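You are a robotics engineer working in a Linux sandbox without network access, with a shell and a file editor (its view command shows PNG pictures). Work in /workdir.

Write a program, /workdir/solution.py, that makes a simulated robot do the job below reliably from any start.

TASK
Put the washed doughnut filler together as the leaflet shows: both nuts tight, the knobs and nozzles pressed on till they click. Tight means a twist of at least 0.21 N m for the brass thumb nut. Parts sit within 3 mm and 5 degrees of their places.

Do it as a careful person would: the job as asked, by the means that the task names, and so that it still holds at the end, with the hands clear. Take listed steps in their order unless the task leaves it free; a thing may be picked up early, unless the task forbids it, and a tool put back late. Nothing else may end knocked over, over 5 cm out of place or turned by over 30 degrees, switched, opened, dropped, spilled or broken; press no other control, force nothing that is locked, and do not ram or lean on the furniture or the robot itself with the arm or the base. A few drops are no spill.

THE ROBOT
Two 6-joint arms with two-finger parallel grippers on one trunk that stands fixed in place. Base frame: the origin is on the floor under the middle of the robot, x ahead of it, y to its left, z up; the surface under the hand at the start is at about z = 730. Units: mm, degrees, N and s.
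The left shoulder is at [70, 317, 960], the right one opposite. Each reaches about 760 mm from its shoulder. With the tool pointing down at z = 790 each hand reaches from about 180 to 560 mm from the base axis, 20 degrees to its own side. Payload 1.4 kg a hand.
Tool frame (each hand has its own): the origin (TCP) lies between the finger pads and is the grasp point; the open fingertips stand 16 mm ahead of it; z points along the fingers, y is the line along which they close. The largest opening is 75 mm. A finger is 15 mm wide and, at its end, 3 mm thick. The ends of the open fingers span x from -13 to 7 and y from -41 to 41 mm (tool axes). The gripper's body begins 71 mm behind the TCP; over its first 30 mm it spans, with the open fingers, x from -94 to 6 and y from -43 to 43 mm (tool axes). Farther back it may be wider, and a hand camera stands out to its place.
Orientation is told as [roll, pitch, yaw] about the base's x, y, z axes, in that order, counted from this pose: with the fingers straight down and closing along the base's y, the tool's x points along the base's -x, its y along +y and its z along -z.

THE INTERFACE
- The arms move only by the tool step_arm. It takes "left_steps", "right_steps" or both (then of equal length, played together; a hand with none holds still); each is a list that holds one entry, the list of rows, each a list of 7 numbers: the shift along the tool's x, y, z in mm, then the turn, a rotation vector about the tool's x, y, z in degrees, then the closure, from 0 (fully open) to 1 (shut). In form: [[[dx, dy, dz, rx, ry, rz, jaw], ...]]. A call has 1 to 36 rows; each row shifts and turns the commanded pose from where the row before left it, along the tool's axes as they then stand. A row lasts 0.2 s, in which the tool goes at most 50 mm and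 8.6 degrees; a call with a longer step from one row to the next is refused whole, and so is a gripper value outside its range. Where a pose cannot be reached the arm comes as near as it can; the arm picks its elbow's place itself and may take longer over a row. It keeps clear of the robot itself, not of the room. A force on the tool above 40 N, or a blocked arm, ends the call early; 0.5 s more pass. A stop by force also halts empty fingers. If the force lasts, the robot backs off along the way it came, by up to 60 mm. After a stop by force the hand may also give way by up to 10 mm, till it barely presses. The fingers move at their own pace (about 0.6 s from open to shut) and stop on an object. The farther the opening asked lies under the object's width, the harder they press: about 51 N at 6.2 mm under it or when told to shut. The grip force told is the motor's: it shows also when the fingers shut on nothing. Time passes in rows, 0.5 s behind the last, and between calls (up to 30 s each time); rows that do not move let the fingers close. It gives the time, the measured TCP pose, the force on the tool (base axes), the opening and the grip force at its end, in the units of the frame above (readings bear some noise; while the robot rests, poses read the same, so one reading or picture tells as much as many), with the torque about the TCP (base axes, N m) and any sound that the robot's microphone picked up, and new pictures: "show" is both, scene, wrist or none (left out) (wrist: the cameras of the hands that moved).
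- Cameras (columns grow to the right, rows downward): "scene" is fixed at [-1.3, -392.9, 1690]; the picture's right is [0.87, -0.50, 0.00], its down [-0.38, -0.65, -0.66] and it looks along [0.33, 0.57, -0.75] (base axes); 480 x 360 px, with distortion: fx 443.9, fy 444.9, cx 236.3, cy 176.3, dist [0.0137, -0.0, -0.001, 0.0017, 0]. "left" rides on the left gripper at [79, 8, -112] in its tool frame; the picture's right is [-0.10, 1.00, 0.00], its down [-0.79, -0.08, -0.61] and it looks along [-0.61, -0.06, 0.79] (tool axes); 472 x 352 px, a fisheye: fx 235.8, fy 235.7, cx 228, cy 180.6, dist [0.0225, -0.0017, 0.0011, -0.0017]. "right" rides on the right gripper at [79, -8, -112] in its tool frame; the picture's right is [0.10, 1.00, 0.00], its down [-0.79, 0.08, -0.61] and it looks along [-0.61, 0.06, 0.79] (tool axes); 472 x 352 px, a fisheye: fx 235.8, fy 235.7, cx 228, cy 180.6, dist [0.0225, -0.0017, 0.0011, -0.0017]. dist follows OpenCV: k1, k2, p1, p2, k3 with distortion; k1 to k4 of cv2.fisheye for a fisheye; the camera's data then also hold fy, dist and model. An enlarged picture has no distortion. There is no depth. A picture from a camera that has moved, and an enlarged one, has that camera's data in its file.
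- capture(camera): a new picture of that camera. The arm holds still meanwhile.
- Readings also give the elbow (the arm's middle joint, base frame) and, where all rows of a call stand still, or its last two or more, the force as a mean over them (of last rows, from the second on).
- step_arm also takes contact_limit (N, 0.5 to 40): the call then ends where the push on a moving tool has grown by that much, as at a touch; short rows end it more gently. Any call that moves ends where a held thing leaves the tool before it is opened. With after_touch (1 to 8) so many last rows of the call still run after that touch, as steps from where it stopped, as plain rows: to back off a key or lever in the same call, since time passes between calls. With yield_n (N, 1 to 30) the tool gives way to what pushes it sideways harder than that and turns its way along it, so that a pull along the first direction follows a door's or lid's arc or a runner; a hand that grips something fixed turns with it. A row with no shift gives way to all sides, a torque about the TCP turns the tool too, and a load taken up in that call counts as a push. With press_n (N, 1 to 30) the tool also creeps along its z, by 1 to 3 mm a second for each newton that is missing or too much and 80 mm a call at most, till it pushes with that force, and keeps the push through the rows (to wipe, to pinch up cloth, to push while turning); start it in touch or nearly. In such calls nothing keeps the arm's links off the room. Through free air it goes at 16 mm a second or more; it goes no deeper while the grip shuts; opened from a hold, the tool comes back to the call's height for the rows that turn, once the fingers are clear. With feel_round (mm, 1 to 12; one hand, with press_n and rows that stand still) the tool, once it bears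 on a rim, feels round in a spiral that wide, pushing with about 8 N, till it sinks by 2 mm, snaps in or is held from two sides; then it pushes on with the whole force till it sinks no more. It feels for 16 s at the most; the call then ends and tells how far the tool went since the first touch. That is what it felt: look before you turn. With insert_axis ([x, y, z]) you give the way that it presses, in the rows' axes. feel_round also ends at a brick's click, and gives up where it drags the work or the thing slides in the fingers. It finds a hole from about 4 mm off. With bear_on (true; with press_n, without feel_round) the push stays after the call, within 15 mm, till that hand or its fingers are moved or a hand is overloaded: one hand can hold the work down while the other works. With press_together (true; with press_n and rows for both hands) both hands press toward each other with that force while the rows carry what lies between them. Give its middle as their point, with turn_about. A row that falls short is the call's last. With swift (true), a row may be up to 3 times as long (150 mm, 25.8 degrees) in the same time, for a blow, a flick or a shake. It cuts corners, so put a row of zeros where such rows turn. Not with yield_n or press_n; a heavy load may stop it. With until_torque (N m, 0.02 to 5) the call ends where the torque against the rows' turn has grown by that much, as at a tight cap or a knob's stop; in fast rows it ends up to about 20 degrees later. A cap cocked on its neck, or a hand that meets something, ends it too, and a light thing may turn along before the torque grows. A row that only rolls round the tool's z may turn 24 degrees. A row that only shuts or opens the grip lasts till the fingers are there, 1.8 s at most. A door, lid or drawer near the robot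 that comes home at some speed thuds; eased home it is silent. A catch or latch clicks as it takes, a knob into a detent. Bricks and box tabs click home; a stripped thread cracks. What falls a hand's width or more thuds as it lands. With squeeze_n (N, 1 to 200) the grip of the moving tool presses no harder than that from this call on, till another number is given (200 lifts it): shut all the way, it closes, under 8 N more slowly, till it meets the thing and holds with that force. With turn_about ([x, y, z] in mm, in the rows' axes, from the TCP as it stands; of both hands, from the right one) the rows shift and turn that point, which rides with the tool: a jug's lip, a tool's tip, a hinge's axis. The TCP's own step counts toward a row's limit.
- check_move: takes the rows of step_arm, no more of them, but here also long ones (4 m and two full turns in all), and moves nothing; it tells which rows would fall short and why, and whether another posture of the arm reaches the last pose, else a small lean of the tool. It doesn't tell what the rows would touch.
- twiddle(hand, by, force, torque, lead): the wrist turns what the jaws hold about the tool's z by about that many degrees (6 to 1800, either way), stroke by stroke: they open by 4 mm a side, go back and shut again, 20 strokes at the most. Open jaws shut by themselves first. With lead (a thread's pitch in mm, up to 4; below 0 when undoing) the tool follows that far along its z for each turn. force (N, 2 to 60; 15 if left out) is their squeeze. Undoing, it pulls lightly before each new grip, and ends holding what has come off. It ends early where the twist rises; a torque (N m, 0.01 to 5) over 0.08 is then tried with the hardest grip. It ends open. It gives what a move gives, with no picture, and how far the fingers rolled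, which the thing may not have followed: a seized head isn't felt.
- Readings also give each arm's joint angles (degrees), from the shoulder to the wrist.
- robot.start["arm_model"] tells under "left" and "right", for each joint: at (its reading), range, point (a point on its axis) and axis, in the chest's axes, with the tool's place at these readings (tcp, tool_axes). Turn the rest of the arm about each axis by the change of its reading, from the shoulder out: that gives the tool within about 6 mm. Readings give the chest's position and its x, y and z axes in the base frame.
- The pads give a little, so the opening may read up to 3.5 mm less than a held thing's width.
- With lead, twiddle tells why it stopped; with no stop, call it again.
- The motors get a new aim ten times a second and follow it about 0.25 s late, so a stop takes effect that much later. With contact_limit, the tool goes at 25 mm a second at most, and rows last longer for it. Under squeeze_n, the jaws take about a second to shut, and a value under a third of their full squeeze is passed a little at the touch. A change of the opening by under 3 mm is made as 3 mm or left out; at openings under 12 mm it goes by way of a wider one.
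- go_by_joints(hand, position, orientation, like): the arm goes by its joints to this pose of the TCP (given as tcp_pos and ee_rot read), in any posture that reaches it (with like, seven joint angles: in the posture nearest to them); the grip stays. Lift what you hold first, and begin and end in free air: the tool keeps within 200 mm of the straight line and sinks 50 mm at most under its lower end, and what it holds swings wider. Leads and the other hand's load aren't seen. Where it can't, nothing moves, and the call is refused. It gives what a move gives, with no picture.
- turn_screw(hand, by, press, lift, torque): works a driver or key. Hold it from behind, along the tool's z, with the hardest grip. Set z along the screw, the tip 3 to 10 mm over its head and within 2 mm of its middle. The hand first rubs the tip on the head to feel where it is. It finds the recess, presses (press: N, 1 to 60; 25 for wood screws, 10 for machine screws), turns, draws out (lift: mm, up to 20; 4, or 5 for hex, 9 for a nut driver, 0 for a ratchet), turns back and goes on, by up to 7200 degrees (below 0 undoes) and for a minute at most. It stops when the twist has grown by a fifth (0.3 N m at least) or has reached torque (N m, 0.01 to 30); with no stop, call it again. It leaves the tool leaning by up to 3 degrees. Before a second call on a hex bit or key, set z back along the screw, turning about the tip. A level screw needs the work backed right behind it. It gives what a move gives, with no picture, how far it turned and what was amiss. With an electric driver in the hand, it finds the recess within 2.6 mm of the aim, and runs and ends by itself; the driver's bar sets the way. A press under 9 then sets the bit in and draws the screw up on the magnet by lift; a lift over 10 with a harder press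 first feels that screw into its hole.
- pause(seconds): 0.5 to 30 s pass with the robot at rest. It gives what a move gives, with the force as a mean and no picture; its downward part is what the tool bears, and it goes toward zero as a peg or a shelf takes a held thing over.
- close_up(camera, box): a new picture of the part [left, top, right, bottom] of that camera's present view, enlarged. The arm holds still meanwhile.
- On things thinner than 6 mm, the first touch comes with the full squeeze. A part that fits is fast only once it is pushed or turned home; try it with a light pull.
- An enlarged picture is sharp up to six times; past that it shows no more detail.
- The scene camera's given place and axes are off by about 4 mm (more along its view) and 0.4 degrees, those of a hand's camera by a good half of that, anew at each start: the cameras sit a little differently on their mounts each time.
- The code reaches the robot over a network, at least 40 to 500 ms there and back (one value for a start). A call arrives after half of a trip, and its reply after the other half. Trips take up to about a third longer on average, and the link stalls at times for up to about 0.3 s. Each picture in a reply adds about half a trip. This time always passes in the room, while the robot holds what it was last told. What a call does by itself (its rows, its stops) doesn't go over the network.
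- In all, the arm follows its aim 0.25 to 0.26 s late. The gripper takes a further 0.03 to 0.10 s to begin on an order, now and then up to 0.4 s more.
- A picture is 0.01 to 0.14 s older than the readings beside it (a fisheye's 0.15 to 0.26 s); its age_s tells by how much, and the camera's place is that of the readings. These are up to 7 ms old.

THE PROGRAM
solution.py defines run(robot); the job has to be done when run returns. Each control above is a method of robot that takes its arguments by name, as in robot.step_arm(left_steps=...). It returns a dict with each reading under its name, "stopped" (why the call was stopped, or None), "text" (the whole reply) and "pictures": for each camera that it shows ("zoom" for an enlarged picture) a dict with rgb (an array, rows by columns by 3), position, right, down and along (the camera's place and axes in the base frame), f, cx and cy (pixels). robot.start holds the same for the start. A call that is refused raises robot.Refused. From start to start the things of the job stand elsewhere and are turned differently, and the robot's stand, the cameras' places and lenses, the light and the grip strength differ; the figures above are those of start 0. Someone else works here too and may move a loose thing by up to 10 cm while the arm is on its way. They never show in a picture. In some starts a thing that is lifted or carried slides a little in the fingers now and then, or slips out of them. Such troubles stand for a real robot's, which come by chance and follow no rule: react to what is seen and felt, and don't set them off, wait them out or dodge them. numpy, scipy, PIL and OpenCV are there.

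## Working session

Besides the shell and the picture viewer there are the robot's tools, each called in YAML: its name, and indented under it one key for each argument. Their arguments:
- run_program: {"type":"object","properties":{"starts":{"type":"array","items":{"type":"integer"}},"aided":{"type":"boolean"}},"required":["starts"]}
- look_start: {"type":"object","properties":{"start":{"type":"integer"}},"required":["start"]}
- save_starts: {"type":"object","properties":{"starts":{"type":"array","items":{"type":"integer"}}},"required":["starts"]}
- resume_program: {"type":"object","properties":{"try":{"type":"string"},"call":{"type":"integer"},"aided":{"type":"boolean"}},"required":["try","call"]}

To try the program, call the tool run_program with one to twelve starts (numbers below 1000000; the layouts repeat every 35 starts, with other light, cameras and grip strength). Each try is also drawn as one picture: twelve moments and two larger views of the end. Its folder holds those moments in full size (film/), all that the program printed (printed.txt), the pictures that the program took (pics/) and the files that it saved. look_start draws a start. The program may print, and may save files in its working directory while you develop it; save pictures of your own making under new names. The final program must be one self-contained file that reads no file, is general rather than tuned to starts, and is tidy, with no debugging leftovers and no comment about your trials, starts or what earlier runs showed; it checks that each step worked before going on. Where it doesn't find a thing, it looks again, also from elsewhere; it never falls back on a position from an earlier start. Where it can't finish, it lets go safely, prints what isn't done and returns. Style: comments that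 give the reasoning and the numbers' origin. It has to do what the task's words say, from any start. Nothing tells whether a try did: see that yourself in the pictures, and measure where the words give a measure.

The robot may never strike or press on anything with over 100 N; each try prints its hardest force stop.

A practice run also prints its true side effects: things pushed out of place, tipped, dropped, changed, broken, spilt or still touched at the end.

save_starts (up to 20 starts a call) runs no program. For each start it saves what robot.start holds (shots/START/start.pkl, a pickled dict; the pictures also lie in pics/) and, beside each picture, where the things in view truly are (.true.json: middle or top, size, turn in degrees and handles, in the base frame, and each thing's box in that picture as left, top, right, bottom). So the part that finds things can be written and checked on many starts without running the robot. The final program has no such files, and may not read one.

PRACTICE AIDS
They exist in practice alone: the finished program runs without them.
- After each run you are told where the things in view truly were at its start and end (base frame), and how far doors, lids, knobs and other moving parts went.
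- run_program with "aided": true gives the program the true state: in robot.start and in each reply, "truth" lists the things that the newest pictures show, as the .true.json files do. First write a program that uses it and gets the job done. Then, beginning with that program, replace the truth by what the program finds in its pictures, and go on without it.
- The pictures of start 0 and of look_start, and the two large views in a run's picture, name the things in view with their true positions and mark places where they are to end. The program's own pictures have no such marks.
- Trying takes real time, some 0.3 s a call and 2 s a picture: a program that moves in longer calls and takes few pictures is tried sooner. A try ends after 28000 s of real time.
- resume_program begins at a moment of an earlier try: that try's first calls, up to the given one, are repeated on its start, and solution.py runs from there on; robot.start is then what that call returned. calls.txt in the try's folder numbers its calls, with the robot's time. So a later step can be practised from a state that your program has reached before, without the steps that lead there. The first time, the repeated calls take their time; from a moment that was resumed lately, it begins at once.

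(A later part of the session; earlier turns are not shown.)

```bash
cd /workdir && cat src/h_grasp.py src/i_bench.py
```

```text
# ---------------------------------------------------------------------------------------------
# Grasps. A part is taken with a grasp that also suits the place it goes to; if there is none,
# it is first put down somewhere else, or another way up, by either arm.
# ---------------------------------------------------------------------------------------------
class Grasp:
    """The tool's pose in a part's frame, the width that it spans, and how far it opens for it."""

    def __init__(self, pose, width, opening, cost=0.0):
        self.pose, self.width, self.opening, self.cost = pose, width, opening, cost


@functools.cache
def grasps_of(kind):
    """The fingers close across the part's length at one of its holds, at any pitch."""
    # Where on the pads the part is pinched (x, z), and the cost: the tips are for parts that lie low.
    pinches = [(-3, 8, 0), (-1, 11.5, 0.4)] + [(0, 9.5, 0)] * (kind is NUT) + [(1, 12.5, 3)] * (kind in (BALL, NUT))
    pitches = [0] if kind is BALL else range(-170, 190, 10) if kind.is_round else range(-50, 60, 10)
    if kind is NUT:
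        pitches = [*pitches, *lattice((-45, -35, 35, 45), (0, 180)).sum(1)]
    if kind is PISTON:   # it also serves as a poker, at the very end of the arm's reach
        pitches = [*pitches, -25, -15, 15, 25]
    if kind is NOZZLE:   # there is little room between the clamp plate and the robot's stand
        pitches = [*range(-120, -50, 10), *range(-45, 50, 15), *np.arange(50, 101, 2.5), 110, 120]
    frames = [((shift(along * Z) if kind.is_round else shift(along * Y) @ turn(Z, 90)) @ turn(Y, pitch), width, cost)
              for along, width, cost in kind.holds for pitch in pitches]
    if kind in (BARREL, NUT):   # end to end, for one that lies far away
        frames.append((turn(X, 90), kind.size[2], 2))
    grasps = [Grasp(frame @ DOWN @ shift((-x, 0, -z)), width, min(75, width + play), cost + tips + tight)
              for frame, width, cost in frames for x, z, tips in pinches for play, tight in ((15, 0), (8, 1.5))]
    hands = np.array([apply(grasp.pose, HAND[:, :3] + grasp.width / 2 * HAND[:, 4:] * Y) for grasp in grasps])
    return np.array(grasps)[(gap(kind.shape.solids, hands, 50) > HAND[:, 3] - 0.6).all(1)]


# The shut fingers with the back of either one, which slopes by 9 degrees, flat on a nozzle's tip.
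PRODS = [Grasp(shift(35 * Z) @ turn(X, side * 99) @ shift((5, side * 4.5, -6)), 0, 0) for side in (1, -1)]
# The shut fingers as a thing to push with, leaning any way about their tips.
POKES = [Grasp(turn(X, roll) @ turn(Y, pitch) @ DOWN @ shift((2, 0, -13)), 0, 0)
         for roll in (0, 20, -20, 40, -40) for pitch in (0, 20, -20, 40, -40)]
# A piston that is pushed with may lean about its foot by so little.
LEANS = np.array([np.eye(4), *(turn(axis, lean) for lean in (4, 8) for axis in circle(4))])


def efforts(arm, poses, grasps, way_out, solids, wanted=True, back_off=BACK_OFF, pushed=()):
    """What each wanted grasp costs on a part at the best of these poses, and the tool pose for it.

    The part comes free by the shift `way_out`; the `pushed` solids count only before that.
    """
    tools = poses @ np.array([grasp.pose for grasp in grasps])[:, None]
    costs = 3 * (1 + tools[..., 2, 2])    # the fingers had best point down
    costs[(costs > 3.3) | (leeway(joints_of(tools, arm.shoulder)) < -4) | ~np.reshape(wanted, (-1, 1))] = np.inf
    wide, shut = np.transpose([(grasp.opening, grasp.width) for grasp in grasps])
    for lift, back, openings in (0, 0, wide), (1, 0, shut), (0, 1, wide), (0.3, 0, shut), (0, 0.4, wide), (0, 0, shut):
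        alive = np.nonzero(np.isfinite(costs))
        if not len(alive[0]) or back and not back_off:
            continue
        stations = shift(lift * way_out) @ tools[alive] @ shift(-back * back_off * Z)
        joints = arm.readings_for(stations)
        spare = arm.spare(joints)
        gaps = arm.gaps(np.nan_to_num(joints), openings[alive[0]], solids + [*pushed] * (not lift))
        cost = ((7 - gaps).clip(0) ** 2).sum(1) / 120 + (15 - spare).clip(0) ** 2 / 200
        cost += 4 * np.exp(-(norm((np.nan_to_num(joints)[:, None] - arm.snags) * LEVERS) / 60) ** 2).sum(1)
        if back == 1:   # from here the camera has to see the part
            cost += 3 * ~in_sight(solids, place_of(stations @ arm.camera.local), place_of(poses[0]))
        cost *= bool(lift or openings is wide)
        costs[alive] += np.where((spare < 0) | (gaps.min(1) < arm.margin), np.inf, cost)
    return costs.min(1), tools[np.arange(len(grasps)), costs.argmin(1)]


# ---------------------------------------------------------------------------------------------
# Looking round the bench
# ---------------------------------------------------------------------------------------------
class Bench:
    """What is known of the bench, and the ways of finding out more."""

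    def __init__(self, robot):
        self.scene = scene = Scene()
        self.left, self.right = (Arm(robot, scene, side) for side in ("left", "right"))
        self.left.other, self.right.other, self.body = self.right, self.left, scene.anchor
        self.watcher = Watcher(robot, scene, (self.left, self.right))
        self.deep_tray, self.flat_tray, self.leaflet, self.room = (
            scene.add(None, np.eye(4), [0] * 6, shape) for shape in (DEEP_TRAY, FLAT_TRAY, LEAFLET, ROOM))
        self.parts = [self.new_part(kind) for kind in [BALL] * 3 + [NUT] * 2 + [BARREL] * 3]
        self.trays = (self.deep_tray, DEEP_TRAY_HOLDS), (self.flat_tray, FLAT_TRAY_HOLDS)
        for tray, holds in self.trays:
            self.parts += [self.new_part(kind, tray, local) for kind, local in holds]
        self.views, self.chance = [], np.random.default_rng(0)

    def new_part(self, kind, parent=None, local=np.eye(4)):
        part = self.scene.add(parent, local, SEATED, kind.shape)
        part.kind, part.lie, part.has_fallen = kind, LEVEL, False
        return part

    def picture(self, eye, points=None):
        """A view from an arm's camera or the watcher's: the whole of it, or enlarged round these points."""
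        if points is None:
            return eye.view(eye.robot.capture(camera=eye.side)["pictures"][eye.side])
        eye.lens.pose = eye.camera.pose
        pixels, size = eye.lens.project(points), np.array(eye.lens.clear.shape[::-1])
        border, least = (8, 30) if eye is self.watcher else (15, 50)    # 30 px make the sharpest picture
        half = np.clip(np.ptp(pixels, axis=0).max() / 2 + border, least, 150)
        middle = np.clip((pixels.min(0) + pixels.max(0)) / 2, half + 1, size - 1 - half)
        box = [int(v) for v in (*(middle - half), *(middle + half))]
        return eye.view(eye.robot.close_up(camera=eye.side, box=box)["pictures"]["zoom"])

    def look(self, eye, points=None, without=()):
        """Take a picture and correct the scene by it. Gives the view."""
        scene, view = self.scene, self.picture(eye, points)
        things = [thing for thing in scene.things if thing is not self.leaflet and thing not in without]
        before, is_rough = scene.save(), points is None or eye is self.watcher
        guess = scene.first_guess([thing for thing in things if thing is not eye.load], view) if is_rough else None
        matched, expected = sum(scene.fit(things, [view], 6, 4 if is_rough else 7, guess).values())
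        # A true match finds half of the edges or more. Short of that, the fit starts again from errors drawn at random.
        for _ in range(16 * (points is None and expected > 150)):
            if matched > 0.42 * expected:
                break
            first = scene.save()
            scene.restore(before)
            drawn = self.chance.multivariate_normal(guess, 0.2 * scene.cov, check_valid="ignore", method="eigh")
            again = sum(scene.fit(things, [view], 9, 10, drawn).values())
            note("again", matched / expected, again[0] / (again[1] + 1), again[1])
            if again[0] > 0.45 * max(again[1], 0.8 * expected):
                matched, expected = again
            else:
                scene.restore(first)
                view.pose = eye.camera.pose
        note("look", eye, view, things, matched, expected)
        if matched < 0.25 * expected:
            scene.restore(before)
            view.pose = eye.camera.pose
        view.matched = matched * (matched > 0.3 * expected)
        return view

    def side_views(self, part, points, spots=None):
        """The watcher's view round these points, unless the part, or these spots of it, are hidden from it."""
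        lens, spots = self.watcher.lens, apply(part.pose, part.shape.hull) if spots is None else spots
        lens.pose = self.watcher.camera.pose
        seen = lens.shows(spots) & in_sight(self.scene.solids([part]) + self.watcher.screens(), spots, lens.eye)
        views = [self.look(self.watcher, points, [part])] if seen.mean() > 0.2 else []
        return [view for view in views if view.matched > 25]    # or else it is not known just where it looks

    def keep(self, view):
        """Keep a view for searching."""
        self.views.append(self.scene.kept(view, self.scene.things))

    def find_fixtures(self):
        """Look down from high up, to the front and to either side, till all four are found."""
        scene, arm = self.scene, self.left
        # The filler is bolted down before the left arm, with a tray on either side. Another kit lies farther right.
        wanted = [(self.body, (280, 540), (120, 380)), (self.deep_tray, (180, 480), (400, 640)),
                  (self.flat_tray, (240, 560), (-200, 80))]
        self.right.park()
        for azimuth, radius, tilt in ((25, 325, 3), (0, 325, 3), (-30, 325, 3), (-30, 380, 18), (-5, 380, 18),
                                      (30, 380, 18), (15, 285, 3), (-15, 285, 3), (40, 340, 8), (-40, 340, 8)):
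            arm.find_way(joints_of(tool_at(arm, azimuth, radius, 990, tilt), arm.shoulder))
            was_lost = self.body not in scene.things
            view = self.look(arm) if scene.things else self.picture(arm)
            for fixture, xs, ys in wanted:
                if fixture not in scene.things:
                    held = [part for part in self.parts if part.parent is fixture]
                    find_fixture(scene, [view], [fixture] + held, xs, ys)
            if self.body not in scene.things:
                continue
            if was_lost:
                scene.reset(self.room, self.body, np.eye(4), (5, 1, 0.3, 0, 0, 0.7))
                scene.things.append(self.room)
            self.keep(view)
            if len(self.views) >= 3 and all(fixture in scene.things for fixture, _, _ in wanted):
                x, y, _ = apply(self.body.pose, 230 * X[None])[0]    # the leaflet stands behind the filler
                find_fixture(scene, self.views, [self.leaflet], (x - 60, x + 60), (y - 140, y + 140), 0.28)
            if self.leaflet in scene.things:
                self.views = [scene.kept(view, scene.things) for view in self.views]
                return
        raise Mishap("the filler, its trays or its leaflet are not to be seen")

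    def vantages(self, arm):
        """Tool poses to look from, well clear of what is known and above anything that is not."""
        poses = tool_at(arm, *lattice(range(-60, 81, 14), range(230, 600, 70), (880, 930, 980),
                                      (-12, 8, 28), (-85, 0, 85)).T)
        joints = arm.readings_for(poses)
        clear = arm.gaps(np.nan_to_num(joints), 75, self.scene.solids([arm.load]), True).min(1) > 19
        # With the elbow bent more the arm nears the trunk, and stretched more it is less exact.
        return poses[clear & (arm.spare(joints) > 5) & (joints[:, 2] < 58) & (joints[:, 2] > -48)]

    def sights(self, arm, cameras, points, within=None):
        """How well each camera pose shows each point (within a part): 1 from 250 mm, less from farther off."""
        solids = self.scene.solids([part for part in self.parts if part.kind is BALL or part is within])
        merit, arm.lens.pose = np.zeros((len(cameras), len(points))), arm.camera.pose
        arm.lens.blind(arm.blinds() + [apply(load.pose, load.shape.hull) for load in [arm.load] if load])
        for row, arm.lens.pose in zip(merit, cameras):
            row[:] = arm.lens.shows(points) * (250 / norm(points - arm.lens.eye).clip(250)) ** 2
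            row[row > 0] *= in_sight(solids, points[row > 0], arm.lens.eye)
        return merit

    def places(self, step, middle=None, radius=np.inf):
        """A lattice of places on the bench, as far as the arms reach."""
        places = apply(self.body.pose, lattice(np.arange(-220, 290, step), np.arange(-440, 520, step), [0]))
        return places if middle is None else places[norm((places - middle)[:, :2]) < radius]

    def scan(self, places, most):
        """Take the views that add most to what the kept ones show of these places."""
        arm, solids = self.left, self.scene.solids()
        points = np.column_stack([places[:, :2], floor_at(solids, places) + 12])
        points = points[gap(solids, points, 12) > 8]
        poses = self.vantages(arm)
        poses = self.chance.permutation(poses)[:300]
        merits = self.sights(arm, poses @ arm.camera.local, points).clip(max=0.6)
        # Each place is to be seen twice, from 320 mm or less.
        need = 1.2 - self.sights(arm, [view.pose for view in self.views], points).clip(max=0.6).sum(0)
        chosen = []
        while len(chosen) < most:
            gains = (merits * need.clip(0) ** 2).sum(1)
            gains[chosen] = 0
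            if gains.max() < 0.5:
                break
            chosen.append(np.argmax(gains))
            need -= merits[chosen[-1]]
        note("scan", len(points), len(chosen), (need > 0.6).mean(), (need > 1.1).mean())
        joints = list(arm.readings_for(poses[chosen])) if chosen else []
        while joints:
            closest = joints.pop(np.argmin(norm((joints - arm.joints) * [2, 2, 2, 1, 1, 0.7])))
            with contextlib.suppress(Mishap):    # the other views will do
                arm.travel(arm.chain(closest)[-1])
                self.keep(self.look(arm))

    def go_to_see(self, *faces, within=None, stay=True, arm=None):
        """Go where the (left) camera best shows one of these faces (points, normal). Gives which one."""
        arm = arm or self.left
        arm.other.park()
        poses = np.concatenate([[arm.hand.pose], self.vantages(arm)])
        cameras, merits = poses @ arm.camera.local, []
        for points, normal in faces:
            sights = points.mean(0) - place_of(cameras)
            slant, off_centre = angle(-sights, normal), angle(cameras[:, :3, 2], sights)
            # From 35 degrees off its normal, a face shows and so does how far away it is.
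            merits.append(self.sights(arm, cameras, points, within).mean(1) * np.interp(slant, (52, 70), (1, 0.1))
                          * np.exp(-((slant - 35) / 50) ** 2 - (off_centre / 60) ** 2))
        worth = np.max(merits, 0) / (1 + norm(place_of(poses) - place_of(arm.hand.pose)) / 1500) + 1e-6
        worth[0] *= stay
        for best in peaks(worth, place_of(poses), 4, 30):
            with contextlib.suppress(Mishap):
                if best:
                    arm.travel(poses[best])
                return np.argmax(merits, 0)[best]
        raise Mishap("there is no way to a place to look from")

    def confirm(self, arm, part, doubt):
        """Look at a part from where the hand is, and fit it anew. If it is not there, it is lost."""
        scene, hull = self.scene, part.shape.hull + 8 * unit(part.shape.hull)
        views = [self.look(arm, without=[part]), self.look(arm, apply(part.pose, hull), [part]),
                 *self.side_views(part, apply(part.pose, hull))]
        scene.set_down(part, part.pose, doubt)
        if doubt is SUNK:
            shifts = lattice(*[np.arange(-2, 2.1)] * 2, np.arange(-4, 6.1)) @ part.local[:3, :3].T
        else:
            shifts = lattice(*[np.linspace(-1, 1, 41) * (2 if doubt is SEATED else 16)] * 2, [0])
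        if refit(scene, part, doubt, views, shifts) < PLAIN:
            scene.lose(part)
            raise Mishap(f"the {part.kind.name} is not where it was")
        return views[1]

    def look_over(self, part, doubt):
        """Confirm a part from above. At a grazing angle, a shift along the line of sight does not show."""
        self.go_to_see((apply(part.pose, part.shape.skin), Z), within=part)
        self.confirm(self.left, part, doubt)

    def tell_ends(self, part, doubt):
        """Confirm a part, and which way round it is, by the ring that only its foot shows."""
        radius, heights = MARKS[part.kind]
        ends = np.array([np.eye(4), turn(X, 180)]) @ shift(part.kind.size[2] / 2 * Z)
        seen = self.go_to_see(*[(apply(end, 8 * circle(5) + Z), end[:3, 2]) for end in part.pose @ ends])
        view = self.confirm(self.left, part, doubt)
        end = part.pose @ ends[seen]
        tangents = np.cross(Z, circle(30)) @ end[:3, :3].T
        slack = np.full(30, 0.7 * view.focal[0] / norm(view.eye - place_of(end)))
        ring = max(view.edges_near(view.lines(apply(end, radius * circle(30) + off), tangents), slack)[1].mean()
                   for off in lattice((-1.5, 0, 1.5), (-1.5, 0, 1.5), heights))
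        note("ends", part, seen, ring)
        if (ring > 0.3) != seen:    # most of it is found where it is there, and a tenth where it is not
            part.local = part.local @ shift(heights[-1] * Z) @ turn(X, 180)
            self.confirm(self.left, part, doubt)

    def best_fit(self, part, guesses, close):
        """How a part lies, as (likeness, pose, doubt), by enlarged views and by guesses (pose, doubt)."""
        scene, views, results = self.scene, self.views[-12:], []

        def best_with(guesses):
            for pose, doubt in guesses:
                settle(scene, part, pose, doubt, views)
                score = settle(scene, part, part.pose, doubt, close, 6)
                results.append((score * (0.85 if doubt in (ASKEW, LEANING) else 1), part.pose, doubt))
            return max(results, key=lambda result: result[0])

        (score, pose, doubt), middle = best_with(guesses), place_of(guesses[0][0])
        if score < 1.6 * PLAIN:    # it may lie otherwise than guessed
            found = find_part(scene, part, [views[-1], *close], self.places(3, middle, 24), 2)
            score, pose, doubt = best_with(item[1:] for item in found)
        if score < 1.6 * PLAIN and part.kind in SMALL:    # or any way at all, half in a pocket
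            middle = blot(scene, part, views + close, middle)
            note("blot", middle)
            if middle is not None:
                found = find_any_way(scene, part, close, middle, self.chance)
                score, pose, doubt = best_with(item[1:] for item in found)
        if 0.6 * PLAIN < score < 1.6 * PLAIN and part.kind is not BALL:
            found = find_near(scene, part, views + close, pose, LEANING, self.chance)
            score, pose, doubt = best_with(item[1:] for item in found)
        if score > 0.6 * PLAIN and part.kind is KNOB:    # or the other way round
            score, pose, doubt = best_with([(pose @ turn(X, 180), doubt)])
        if 0.6 * PLAIN < score < PLAIN:    # the two cameras may disagree by some mm; the nearer one decides
            score = max(score, 0.75 * settle(scene, part, pose, doubt, close[:1], 12))
        note("inspect", part, [r[0] for r in results] + [score], pose, close)
        return score, pose, doubt

    def inspect(self, part, guesses):
        """Go close, and keep the guess (pose, doubt) that enlarged views bear out, if any."""
        scene, arm, middle = self.scene, self.left, place_of(guesses[0][0])
        spots = middle + 0.5 * part.kind.size.min() * np.array([X, -X, Y, -Y, Z])
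        self.go_to_see((spots, Z))
        wide, points = self.look(arm), middle + 0.6 * part.kind.size.max() * np.vstack([np.eye(3), -np.eye(3)])
        close = [self.picture(arm, points), *self.side_views(part, points, spots)]
        self.views.append(scene.kept(wide, scene.things))
        score, pose, doubt = self.best_fit(part, guesses, [scene.kept(view, scene.things) for view in close])
        if score > PLAIN:
            scene.set_down(part, pose, doubt)
            scene.things.append(part)
            part.lie = doubt
            if part.kind in MARKS:
                self.tell_ends(part, doubt)

    def holders(self, kind):
        """The poses of the trays' empty holders for such a part."""
        poses = [tray.pose @ local for tray, holds in self.trays for held, local in holds if held is kind]
        return [pose for pose in poses if gap(self.scene.solids(), place_of(pose)) > 0]

    def search(self, parts, places, holes):
        """Search the kept views for these parts, all of one kind, and inspect what turns up."""
        scene = self.scene
        found = find_part(scene, parts[0], self.views, places, 20)
        for pose in holes:
            found.append((settle(scene, parts[0], pose, SUNK, self.views), parts[0].pose, SUNK))
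            if found[-1][0] < 2 * PLAIN:
                found += find_near(scene, parts[0], self.views, pose, ASKEW, self.chance)
        found.sort(key=lambda item: -item[0])
        for _ in range(len(parts) + 3):
            if not parts or not found or found[0][0] < 0.08:
                break
            spots = np.array([place_of(pose) for _, pose, _ in found])
            near = norm(spots - spots[0]) < 0.8 * parts[0].kind.size.min()
            with contextlib.suppress(Mishap):
                self.inspect(parts[0], [item[1:] for item, is_near in zip(found, near) if is_near][:4])
            if parts[0] in scene.things:
                self.views = [scene.kept(view, parts[:1]) for view in self.views]
                parts.pop(0)
            found = [item for item, is_near in zip(found, near) if not is_near]

    def lost(self, kind):
        return [part for part in self.parts if part.kind is kind and part not in self.scene.things]

    def find_parts(self, kinds, middle=None, radius=np.inf, holes=()):
        """Look for the parts of these kinds whose place is not known, also in the given holes."""
        self.scan(self.places(25, middle, radius), 12)
        for view in self.views:
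            view.pose = view.camera.pose
        for kind in kinds:
            if self.lost(kind):
                self.search(self.lost(kind), self.places(4, middle, radius), [*holes, *self.holders(kind)])
```

```bash
cd /workdir && cat src/j_hands.py; cat tmp/low.py
```

```text
# ---------------------------------------------------------------------------------------------
# Taking parts and putting them in their places
# ---------------------------------------------------------------------------------------------
IN_HAND = (2, 0.3, 2, 0.5, 3, 0.5)   # between the pads a part may slide and pitch, but little else


class Seat:
    """A place for a part, in the body's frame, with z as the way out.

    The part goes in by `depth`, is slid on with up to `force`, and is let go `short` of its place.
    A resting place is a seat without any of these, where the part may lie any way up.
    """

    def __init__(self, kind, local, depth=0.0, force=0.0, short=0.0, attitude=np.eye(4), cost=0):
        self.kind, self.local, self.attitude, self.cost = kind, local, attitude, cost
        self.depth, self.force, self.short = depth, force, short
        self.part, self.needs_click = None, kind in (KNOB, NOZZLE)


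class Hands(Bench):
    def mouth(self, seat):
        return self.body.pose @ seat.local

    def above(self, seat, height, off=(0, 0)):
        """The pose of a part at a height over its seat."""
        return self.mouth(seat) @ shift((*off, height)) @ seat.attitude

    def offset(self, part, seat):
        """Where a part is, counted from its seat."""
        return place_of(inverse(self.mouth(seat)) @ part.pose)

    def skew(self, part, seat):
        goal = self.above(seat, 0)
        return norm(turn_of(inverse(self.spun_like(part, goal)) @ part.pose))

    def is_in(self, part, seat):
        """Whether a part has gone into its seat, if not all the way."""
        *off, height = self.offset(part, seat)
        return seat.depth and norm(off) < 4.5 and height < seat.depth - 3 and self.skew(part, seat) < 8

    @staticmethod
    def spun_like(part, goal):
        """Of all poses that look like the goal, the one that the part comes to by the least turn."""
        pose = part.pose
        if part.kind is BALL:
            wanted = pose.copy()
        elif part.kind.is_round:
            wanted = swing(pose[:3, 2], goal[:3, 2]) @ pose
        else:
            wanted = min(goal @ part.kind.spins, key=lambda spun: norm(turn_of(inverse(spun) @ pose)))
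        wanted[:3, 3] = place_of(goal)
        return wanted

    def aim(self, arm, goal):
        """The tool pose that brings the held part to a pose."""
        return self.spun_like(arm.load, goal) @ inverse(arm.load.local)

    def release_height(self, arm, seat):
        """A ball that has slid up between the pads is let go that much higher, or the fingers would jam."""
        slid = place_of(arm.load.pose) - place_of(arm.hand.pose @ inverse(arm.load.grasp.pose))
        return seat.short + max(slid[2], 0) * (seat.kind is BALL and seat.depth > 0)

    def seat_efforts(self, arm, part, seat, grasps, wanted=True):
        # Between the spigots and the robot's own stand, the hand has to make do with less room.
        ahead, back_off = (7, 25) if seat.kind is NOZZLE and seat.depth else (12, BACK_OFF)
        way_out, solids = (seat.depth - seat.short + ahead) * self.mouth(seat)[:3, 2], self.scene.solids([part])
        return efforts(arm, self.above(seat, seat.short) @ part.kind.spins, grasps, way_out, solids, wanted, back_off)

    def pick(self, arm, part, grasp, tool, doubt):
        """Go to a part, see just where it is, and grip it."""
        arm.grip(grasp.opening)
        skin, eye = apply(part.pose, part.shape.skin), place_of(tool @ shift(-BACK_OFF * Z) @ arm.camera.local)
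        hidden = doubt is not SUNK and in_sight(self.scene.solids([part]), skin, eye).mean() < 0.55
        if hidden or doubt is not SUNK and angle(eye - place_of(part.pose), Z) > 55:
            self.look_over(part, doubt)
            doubt = SEATED    # known that well now
        if arm is self.right:    # it seldom works, so it first learns its own errors from wide views
            for spot in place_of(self.flat_tray.pose), place_of(part.pose):
                self.go_to_see((spot + 30 * Z + 20 * circle(5), Z), arm=arm, stay=False)
                self.look(arm)
        arm.travel(tool @ shift(-BACK_OFF * Z))
        if hidden:
            self.look(arm)
        else:
            self.confirm(arm, part, doubt)
        spins = part.pose @ part.kind.spins @ grasp.pose
        planned = tool  # dev
        tool = spins[np.argmin(norm(turn_of(inverse(spins) @ tool)))]
        room = arm.gaps(arm.readings_for(tool), grasp.opening, self.scene.solids([part])).min()
        note("pick", part, tool, twist_between(planned, tool, place_of(tool)), room)
        if room < -1:
            raise Mishap(f"the {part.kind.name} lies otherwise than it seemed")
        arm.settle(tool @ shift(-25 * Z), 3)
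        try:
            arm.settle(tool, 1.3)
            arm.grip(0)
            note("gripped", arm.opening, grasp.width)
            if not -min(5, 0.6 * grasp.width) < arm.opening - grasp.width < 2.5:
                raise Mishap(f"the fingers missed the {part.kind.name}")
        except Mishap:
            arm.back_off(max(grasp.opening, arm.opening + 8))
            raise
        arm.load, part.grasp, part.gripped = part, grasp, arm.opening
        # The pads centre and square the part between them; along them it stays where it was.
        off = place_of(inverse(arm.hand.pose) @ part.pose) - place_of(inverse(grasp.pose))
        self.scene.reset(part, arm.hand, shift(off * [1, 0, 1]) @ inverse(grasp.pose), IN_HAND)

    def look_close(self, arm, seat, slide=4):
        """Enlarged looks at the held part and its seat. The part may have slid and pitched that far."""
        part = arm.load
        poses = np.array([part.pose, self.above(seat, seat.depth / 2)])
        points, steps = apply(poses, part.shape.hull).reshape(-1, 3), np.arange(-slide, slide + 0.1, 0.8)
        views = [self.look(arm, points, [part]), *self.side_views(part, points)]
        pitches = np.outer(range(-slide, slide + 1, 4), Y)
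        return refit(self.scene, part, IN_HAND, views, lattice(steps, [0], steps), pitches)

    def bring(self, arm, seat):
        """Carry the held part to just before its seat, and see how it lies in the fingers."""
        part = arm.load
        costs, tools = self.seat_efforts(arm, part, seat, [part.grasp])
        if not np.isfinite(costs[0]):
            raise Mishap(f"the {part.kind.name} cannot be brought there as it is held")
        ahead = np.outer(np.add((16, 13, 10, 7), seat.depth - seat.short), self.mouth(seat)[:3, 2])
        arm.travel(arm.first_free(shift(ahead) @ tools[0]))
        self.look(arm, without=[part])
        plain = PLAIN * part.kind.is_round    # the fingers hide most of a slab's edges
        if self.look_close(arm, seat, 12) < plain:
            self.look_close(arm, seat, 24)
        hovers = [self.aim(arm, self.above(seat, seat.depth + more)) for more in (7, 5.5, 4)]
        arm.glide(arm.first_free(np.array(hovers)), 8)
        if self.look_close(arm, seat) < plain and seat.depth:
            raise Mishap(f"the {part.kind.name} is not held as it seemed")
        goal = self.aim(arm, self.above(seat, self.release_height(arm, seat)))
        room = arm.gaps(arm.readings_for(goal), arm.opening, self.scene.solids([part])).min()
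        note("inhand", twist_between(inverse(part.grasp.pose), part.local, place_of(part.local)), room)
        if room < -3:
            raise Mishap(f"the {part.kind.name} has slid too far in the fingers")

    def lean(self, arm, tool, force, point, pace):
        """Send the tool to a pose, and have it push on from there with a force at a point."""
        goal, onward = arm.readings_for(np.array([tool, shift(4 * unit(force)) @ tool]))
        arm.steer([goal + arm.sag() + (3 * (onward - goal)).clip(-FRICTION, FRICTION) + arm.give(force, point)], pace)

    def push(self, arm, seat, height, force, pace=4, off=(0, 0)):
        """Push the held part toward a height over its seat. Gives the height that it gets to."""
        inward = -self.mouth(seat)[:3, 2]
        tip = place_of(arm.load.pose) + seat.kind.size[2] / 2 * inward
        self.lean(arm, self.aim(arm, self.above(seat, height, off)), force * inward, tip, pace)
        return self.offset(arm.load, seat)[2]

    def enter(self, arm, seat):
        """Tap the held part lightly on its seat's mouth, at and round the aim, till it goes in."""
        # A nut's countersunk mouth may rest on the stud's round tip 5 mm down, and fall off it again.
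        top, deep = seat.depth, seat.depth - (5.8 if seat.kind is NUT else 3.5)
        for count, off in enumerate([0 * X] * 2 + [*(1.3 * circle(4)), 0 * X, *(2.4 * circle(6))]):
            if count in (2, 6):
                self.look_close(arm, seat)
            arm.settle(self.aim(arm, self.above(seat, top + 2.5, off[:2])), 0.8, 3)
            hover = self.offset(arm.load, seat)  # dev
            height = self.push(arm, seat, deep - 0.5, 1.5, off=off[:2])
            if deep <= height < deep + 2.5:    # it may be in, and only rubbing
                height = self.push(arm, seat, deep - (3 if seat.kind is NUT else 1.5), min(seat.force, 5), off=off[:2])
            note("tap", off, hover, self.offset(arm.load, seat), arm.reply["left_contact_force"])
            if height < deep:
                return
            top = max(seat.depth, height)
            arm.glide(self.aim(arm, self.above(seat, top + 6)))
        if seat.kind is KNOB and arm.load.has_fallen:    # its ends look much alike
            arm.load.local = arm.load.local @ turn(X, 180)
        raise Mishap(f"the {seat.kind.name} does not go in")

    def slide(self, arm, seat):
        """Push the held part on, harder whenever it stops, up to the seat's force."""
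        force, height = 2, self.offset(arm.load, seat)[2]
        while True:
            before, height = height, self.push(arm, seat, max(height - 10, min(height, seat.short) - 1), force, 6)
            note("slide", force, self.offset(arm.load, seat), self.skew(arm.load, seat), arm.reply["left_contact_force"])
            if before - height < 3 or height < -3:
                if force >= seat.force:
                    break
                force = min(force + 4, seat.force)
        if seat.kind is NUT and height < -6.5:    # only its boss takes the thread
            arm.load.local = arm.load.local @ shift(5 * Z) @ turn(X, 180)
            raise Mishap("the nut is upside down")
        # Any part is seen to in the next look, but a nozzle that is not on up to its catch would fall off.
        if seat.kind is NOZZLE and seat.depth:
            self.look_close(arm, seat)
            if self.offset(arm.load, seat)[2] > seat.short + 2:    # it has slid in the fingers instead
                self.push(arm, seat, seat.short - 1, seat.force, 6)
                self.look_close(arm, seat)
            height = self.offset(arm.load, seat)[2]
            note("on", self.offset(arm.load, seat), self.skew(arm.load, seat))
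        if height > seat.short + (4 if seat.kind is NOZZLE else 9):
            raise Mishap(f"the {seat.kind.name} sticks on its way in")

    def click(self, arm, seat, point):
        """Thrust at a part that the hand bears on, till it clicks. That takes some 15 N."""
        clicks = arm.clicks
        for force in 13, 17, 21:
            if arm.clicks == clicks:
                arm.thrust(-force * self.mouth(seat)[:3, 2], point)
                note("thrust", force, arm.clicks - clicks, arm.hand.pose)
        seat.needs_click = arm.clicks == clicks

    def prod(self, arm, part, seat):
        """Click a nozzle home with the flat back of a finger, where a grip has no room to do it."""
        inward, pose = -self.mouth(seat)[:3, 2], self.above(seat, self.offset(part, seat)[2])
        costs, tools = efforts(arm, pose @ part.kind.spins, PRODS, -12 * inward, self.scene.solids([part]))
        if not np.isfinite(costs.min()):
            raise Mishap("there is no room to push the nozzle")
        tool, tip = tools[costs.argmin()], place_of(pose) - part.kind.size[2] / 2 * inward
        note("prod", costs, tool)
        if arm.gaps(arm.joints, 0, self.scene.solids()).min() < 3:    # the nozzle is still between the fingers
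            self.go_to_see((apply(pose, part.shape.skin), Z), within=part, stay=False)
        arm.grip(0, 20)
        arm.travel(shift(-12 * inward) @ tool @ shift(-25 * Z))
        self.look(arm)
        arm.settle(shift(-6 * inward) @ tool, 2)
        try:
            self.lean(arm, tool, 3 * inward, tip, 6)
            touch = twist_between(tool, arm.hand.pose, tip)[:3]
            note("touch", touch)
            if touch @ inward > 9:
                raise Mishap("the finger missed the nozzle")
            self.click(arm, seat, tip)
        finally:
            arm.glide(shift(-12 * inward) @ tool)
            arm.glide(shift(-12 * inward) @ tool @ shift(-25 * Z))

    def put(self, arm, seat):
        """Put the held part in a seat and let go of it."""
        part = arm.load
        if not self.is_in(part, seat):
            self.bring(arm, seat)
            if seat.force:
                self.enter(arm, seat)
        if seat.force:
            self.slide(arm, seat)
            if part.kind is KNOB and seat.needs_click:
                self.click(arm, seat, place_of(part.pose))
        else:
            arm.settle(self.aim(arm, self.above(seat, self.release_height(arm, seat) or 2.5)), 1.5)
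            if not seat.short:   # till the bench takes its weight
                self.push(arm, seat, -0.5, part.kind.weight + 0.3)
        self.scene.set_down(part, self.above(seat, seat.short * bool(seat.force)), SUNK)
        arm.load, part.lie = None, LEVEL
        arm.back_off(part.grasp.opening)


# low.py RUNGLOB : dry run; fall heights along the loaded ways
import sys,os; sys.path.insert(0,'/workdir/dev')
import dry as D
from dry import *
R=[]
old=Arm.follow
def follow(self,corners,pace,**o):
    if self.load and pace in (28,14):
        j=np.vstack([np.linspace(a,b,30) for a,b in zip([self.joints,*corners],corners)]); w=np.r_[0,norm(np.diff(j,axis=0)*LEVERS)]
        P=inverse(self.scene.anchor.pose)@self.chain(j)[-1]@self.load.local; fall=apply(P,self.load.shape.hull)[...,2].min(-1); p=place_of(P)
        early=np.cumsum(w)<200; g=self.gaps(j,self.opening,self.scene.solids([self.load]),True).min(1); mid=(np.cumsum(w)>80)&(np.cumsum(w)<w.sum()-80)
        R.append((self.load.kind.name,w.sum(),(fall*w).sum()/w.sum(),fall[early].max(),fall.max(),(w*((abs(p[:,0]-85)<50)&(abs(p[:,1])<100))).sum(),(w*(p[:,0]<-170)).sum(),g[mid].min() if mid.any() else 20,pace==14,time.process_time()-T[0]))
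    old(self,corners,pace,**o)
Arm.follow=follow
T=[0]; fw=Arm.find_way
def find_way(self,goal): T[0]=time.process_time(); return fw(self,goal)
Arm.find_way=find_way
for g in sys.argv[1:]:
  for d in sorted(glob.glob('/workdir/runs/'+g)):
    t=time.time(); job=restore(d+'/ck_prepared.pkl'); print(os.path.basename(d),D.dry(job),'%.0fs'%(time.time()-t),flush=True)
print('kind  len meanfall early max hopper edge mingap narrow cpu')
for k in dict.fromkeys(r[0] for r in R): print(k,np.round(np.mean([r[1:] for r in R if r[0]==k],0),1))
```

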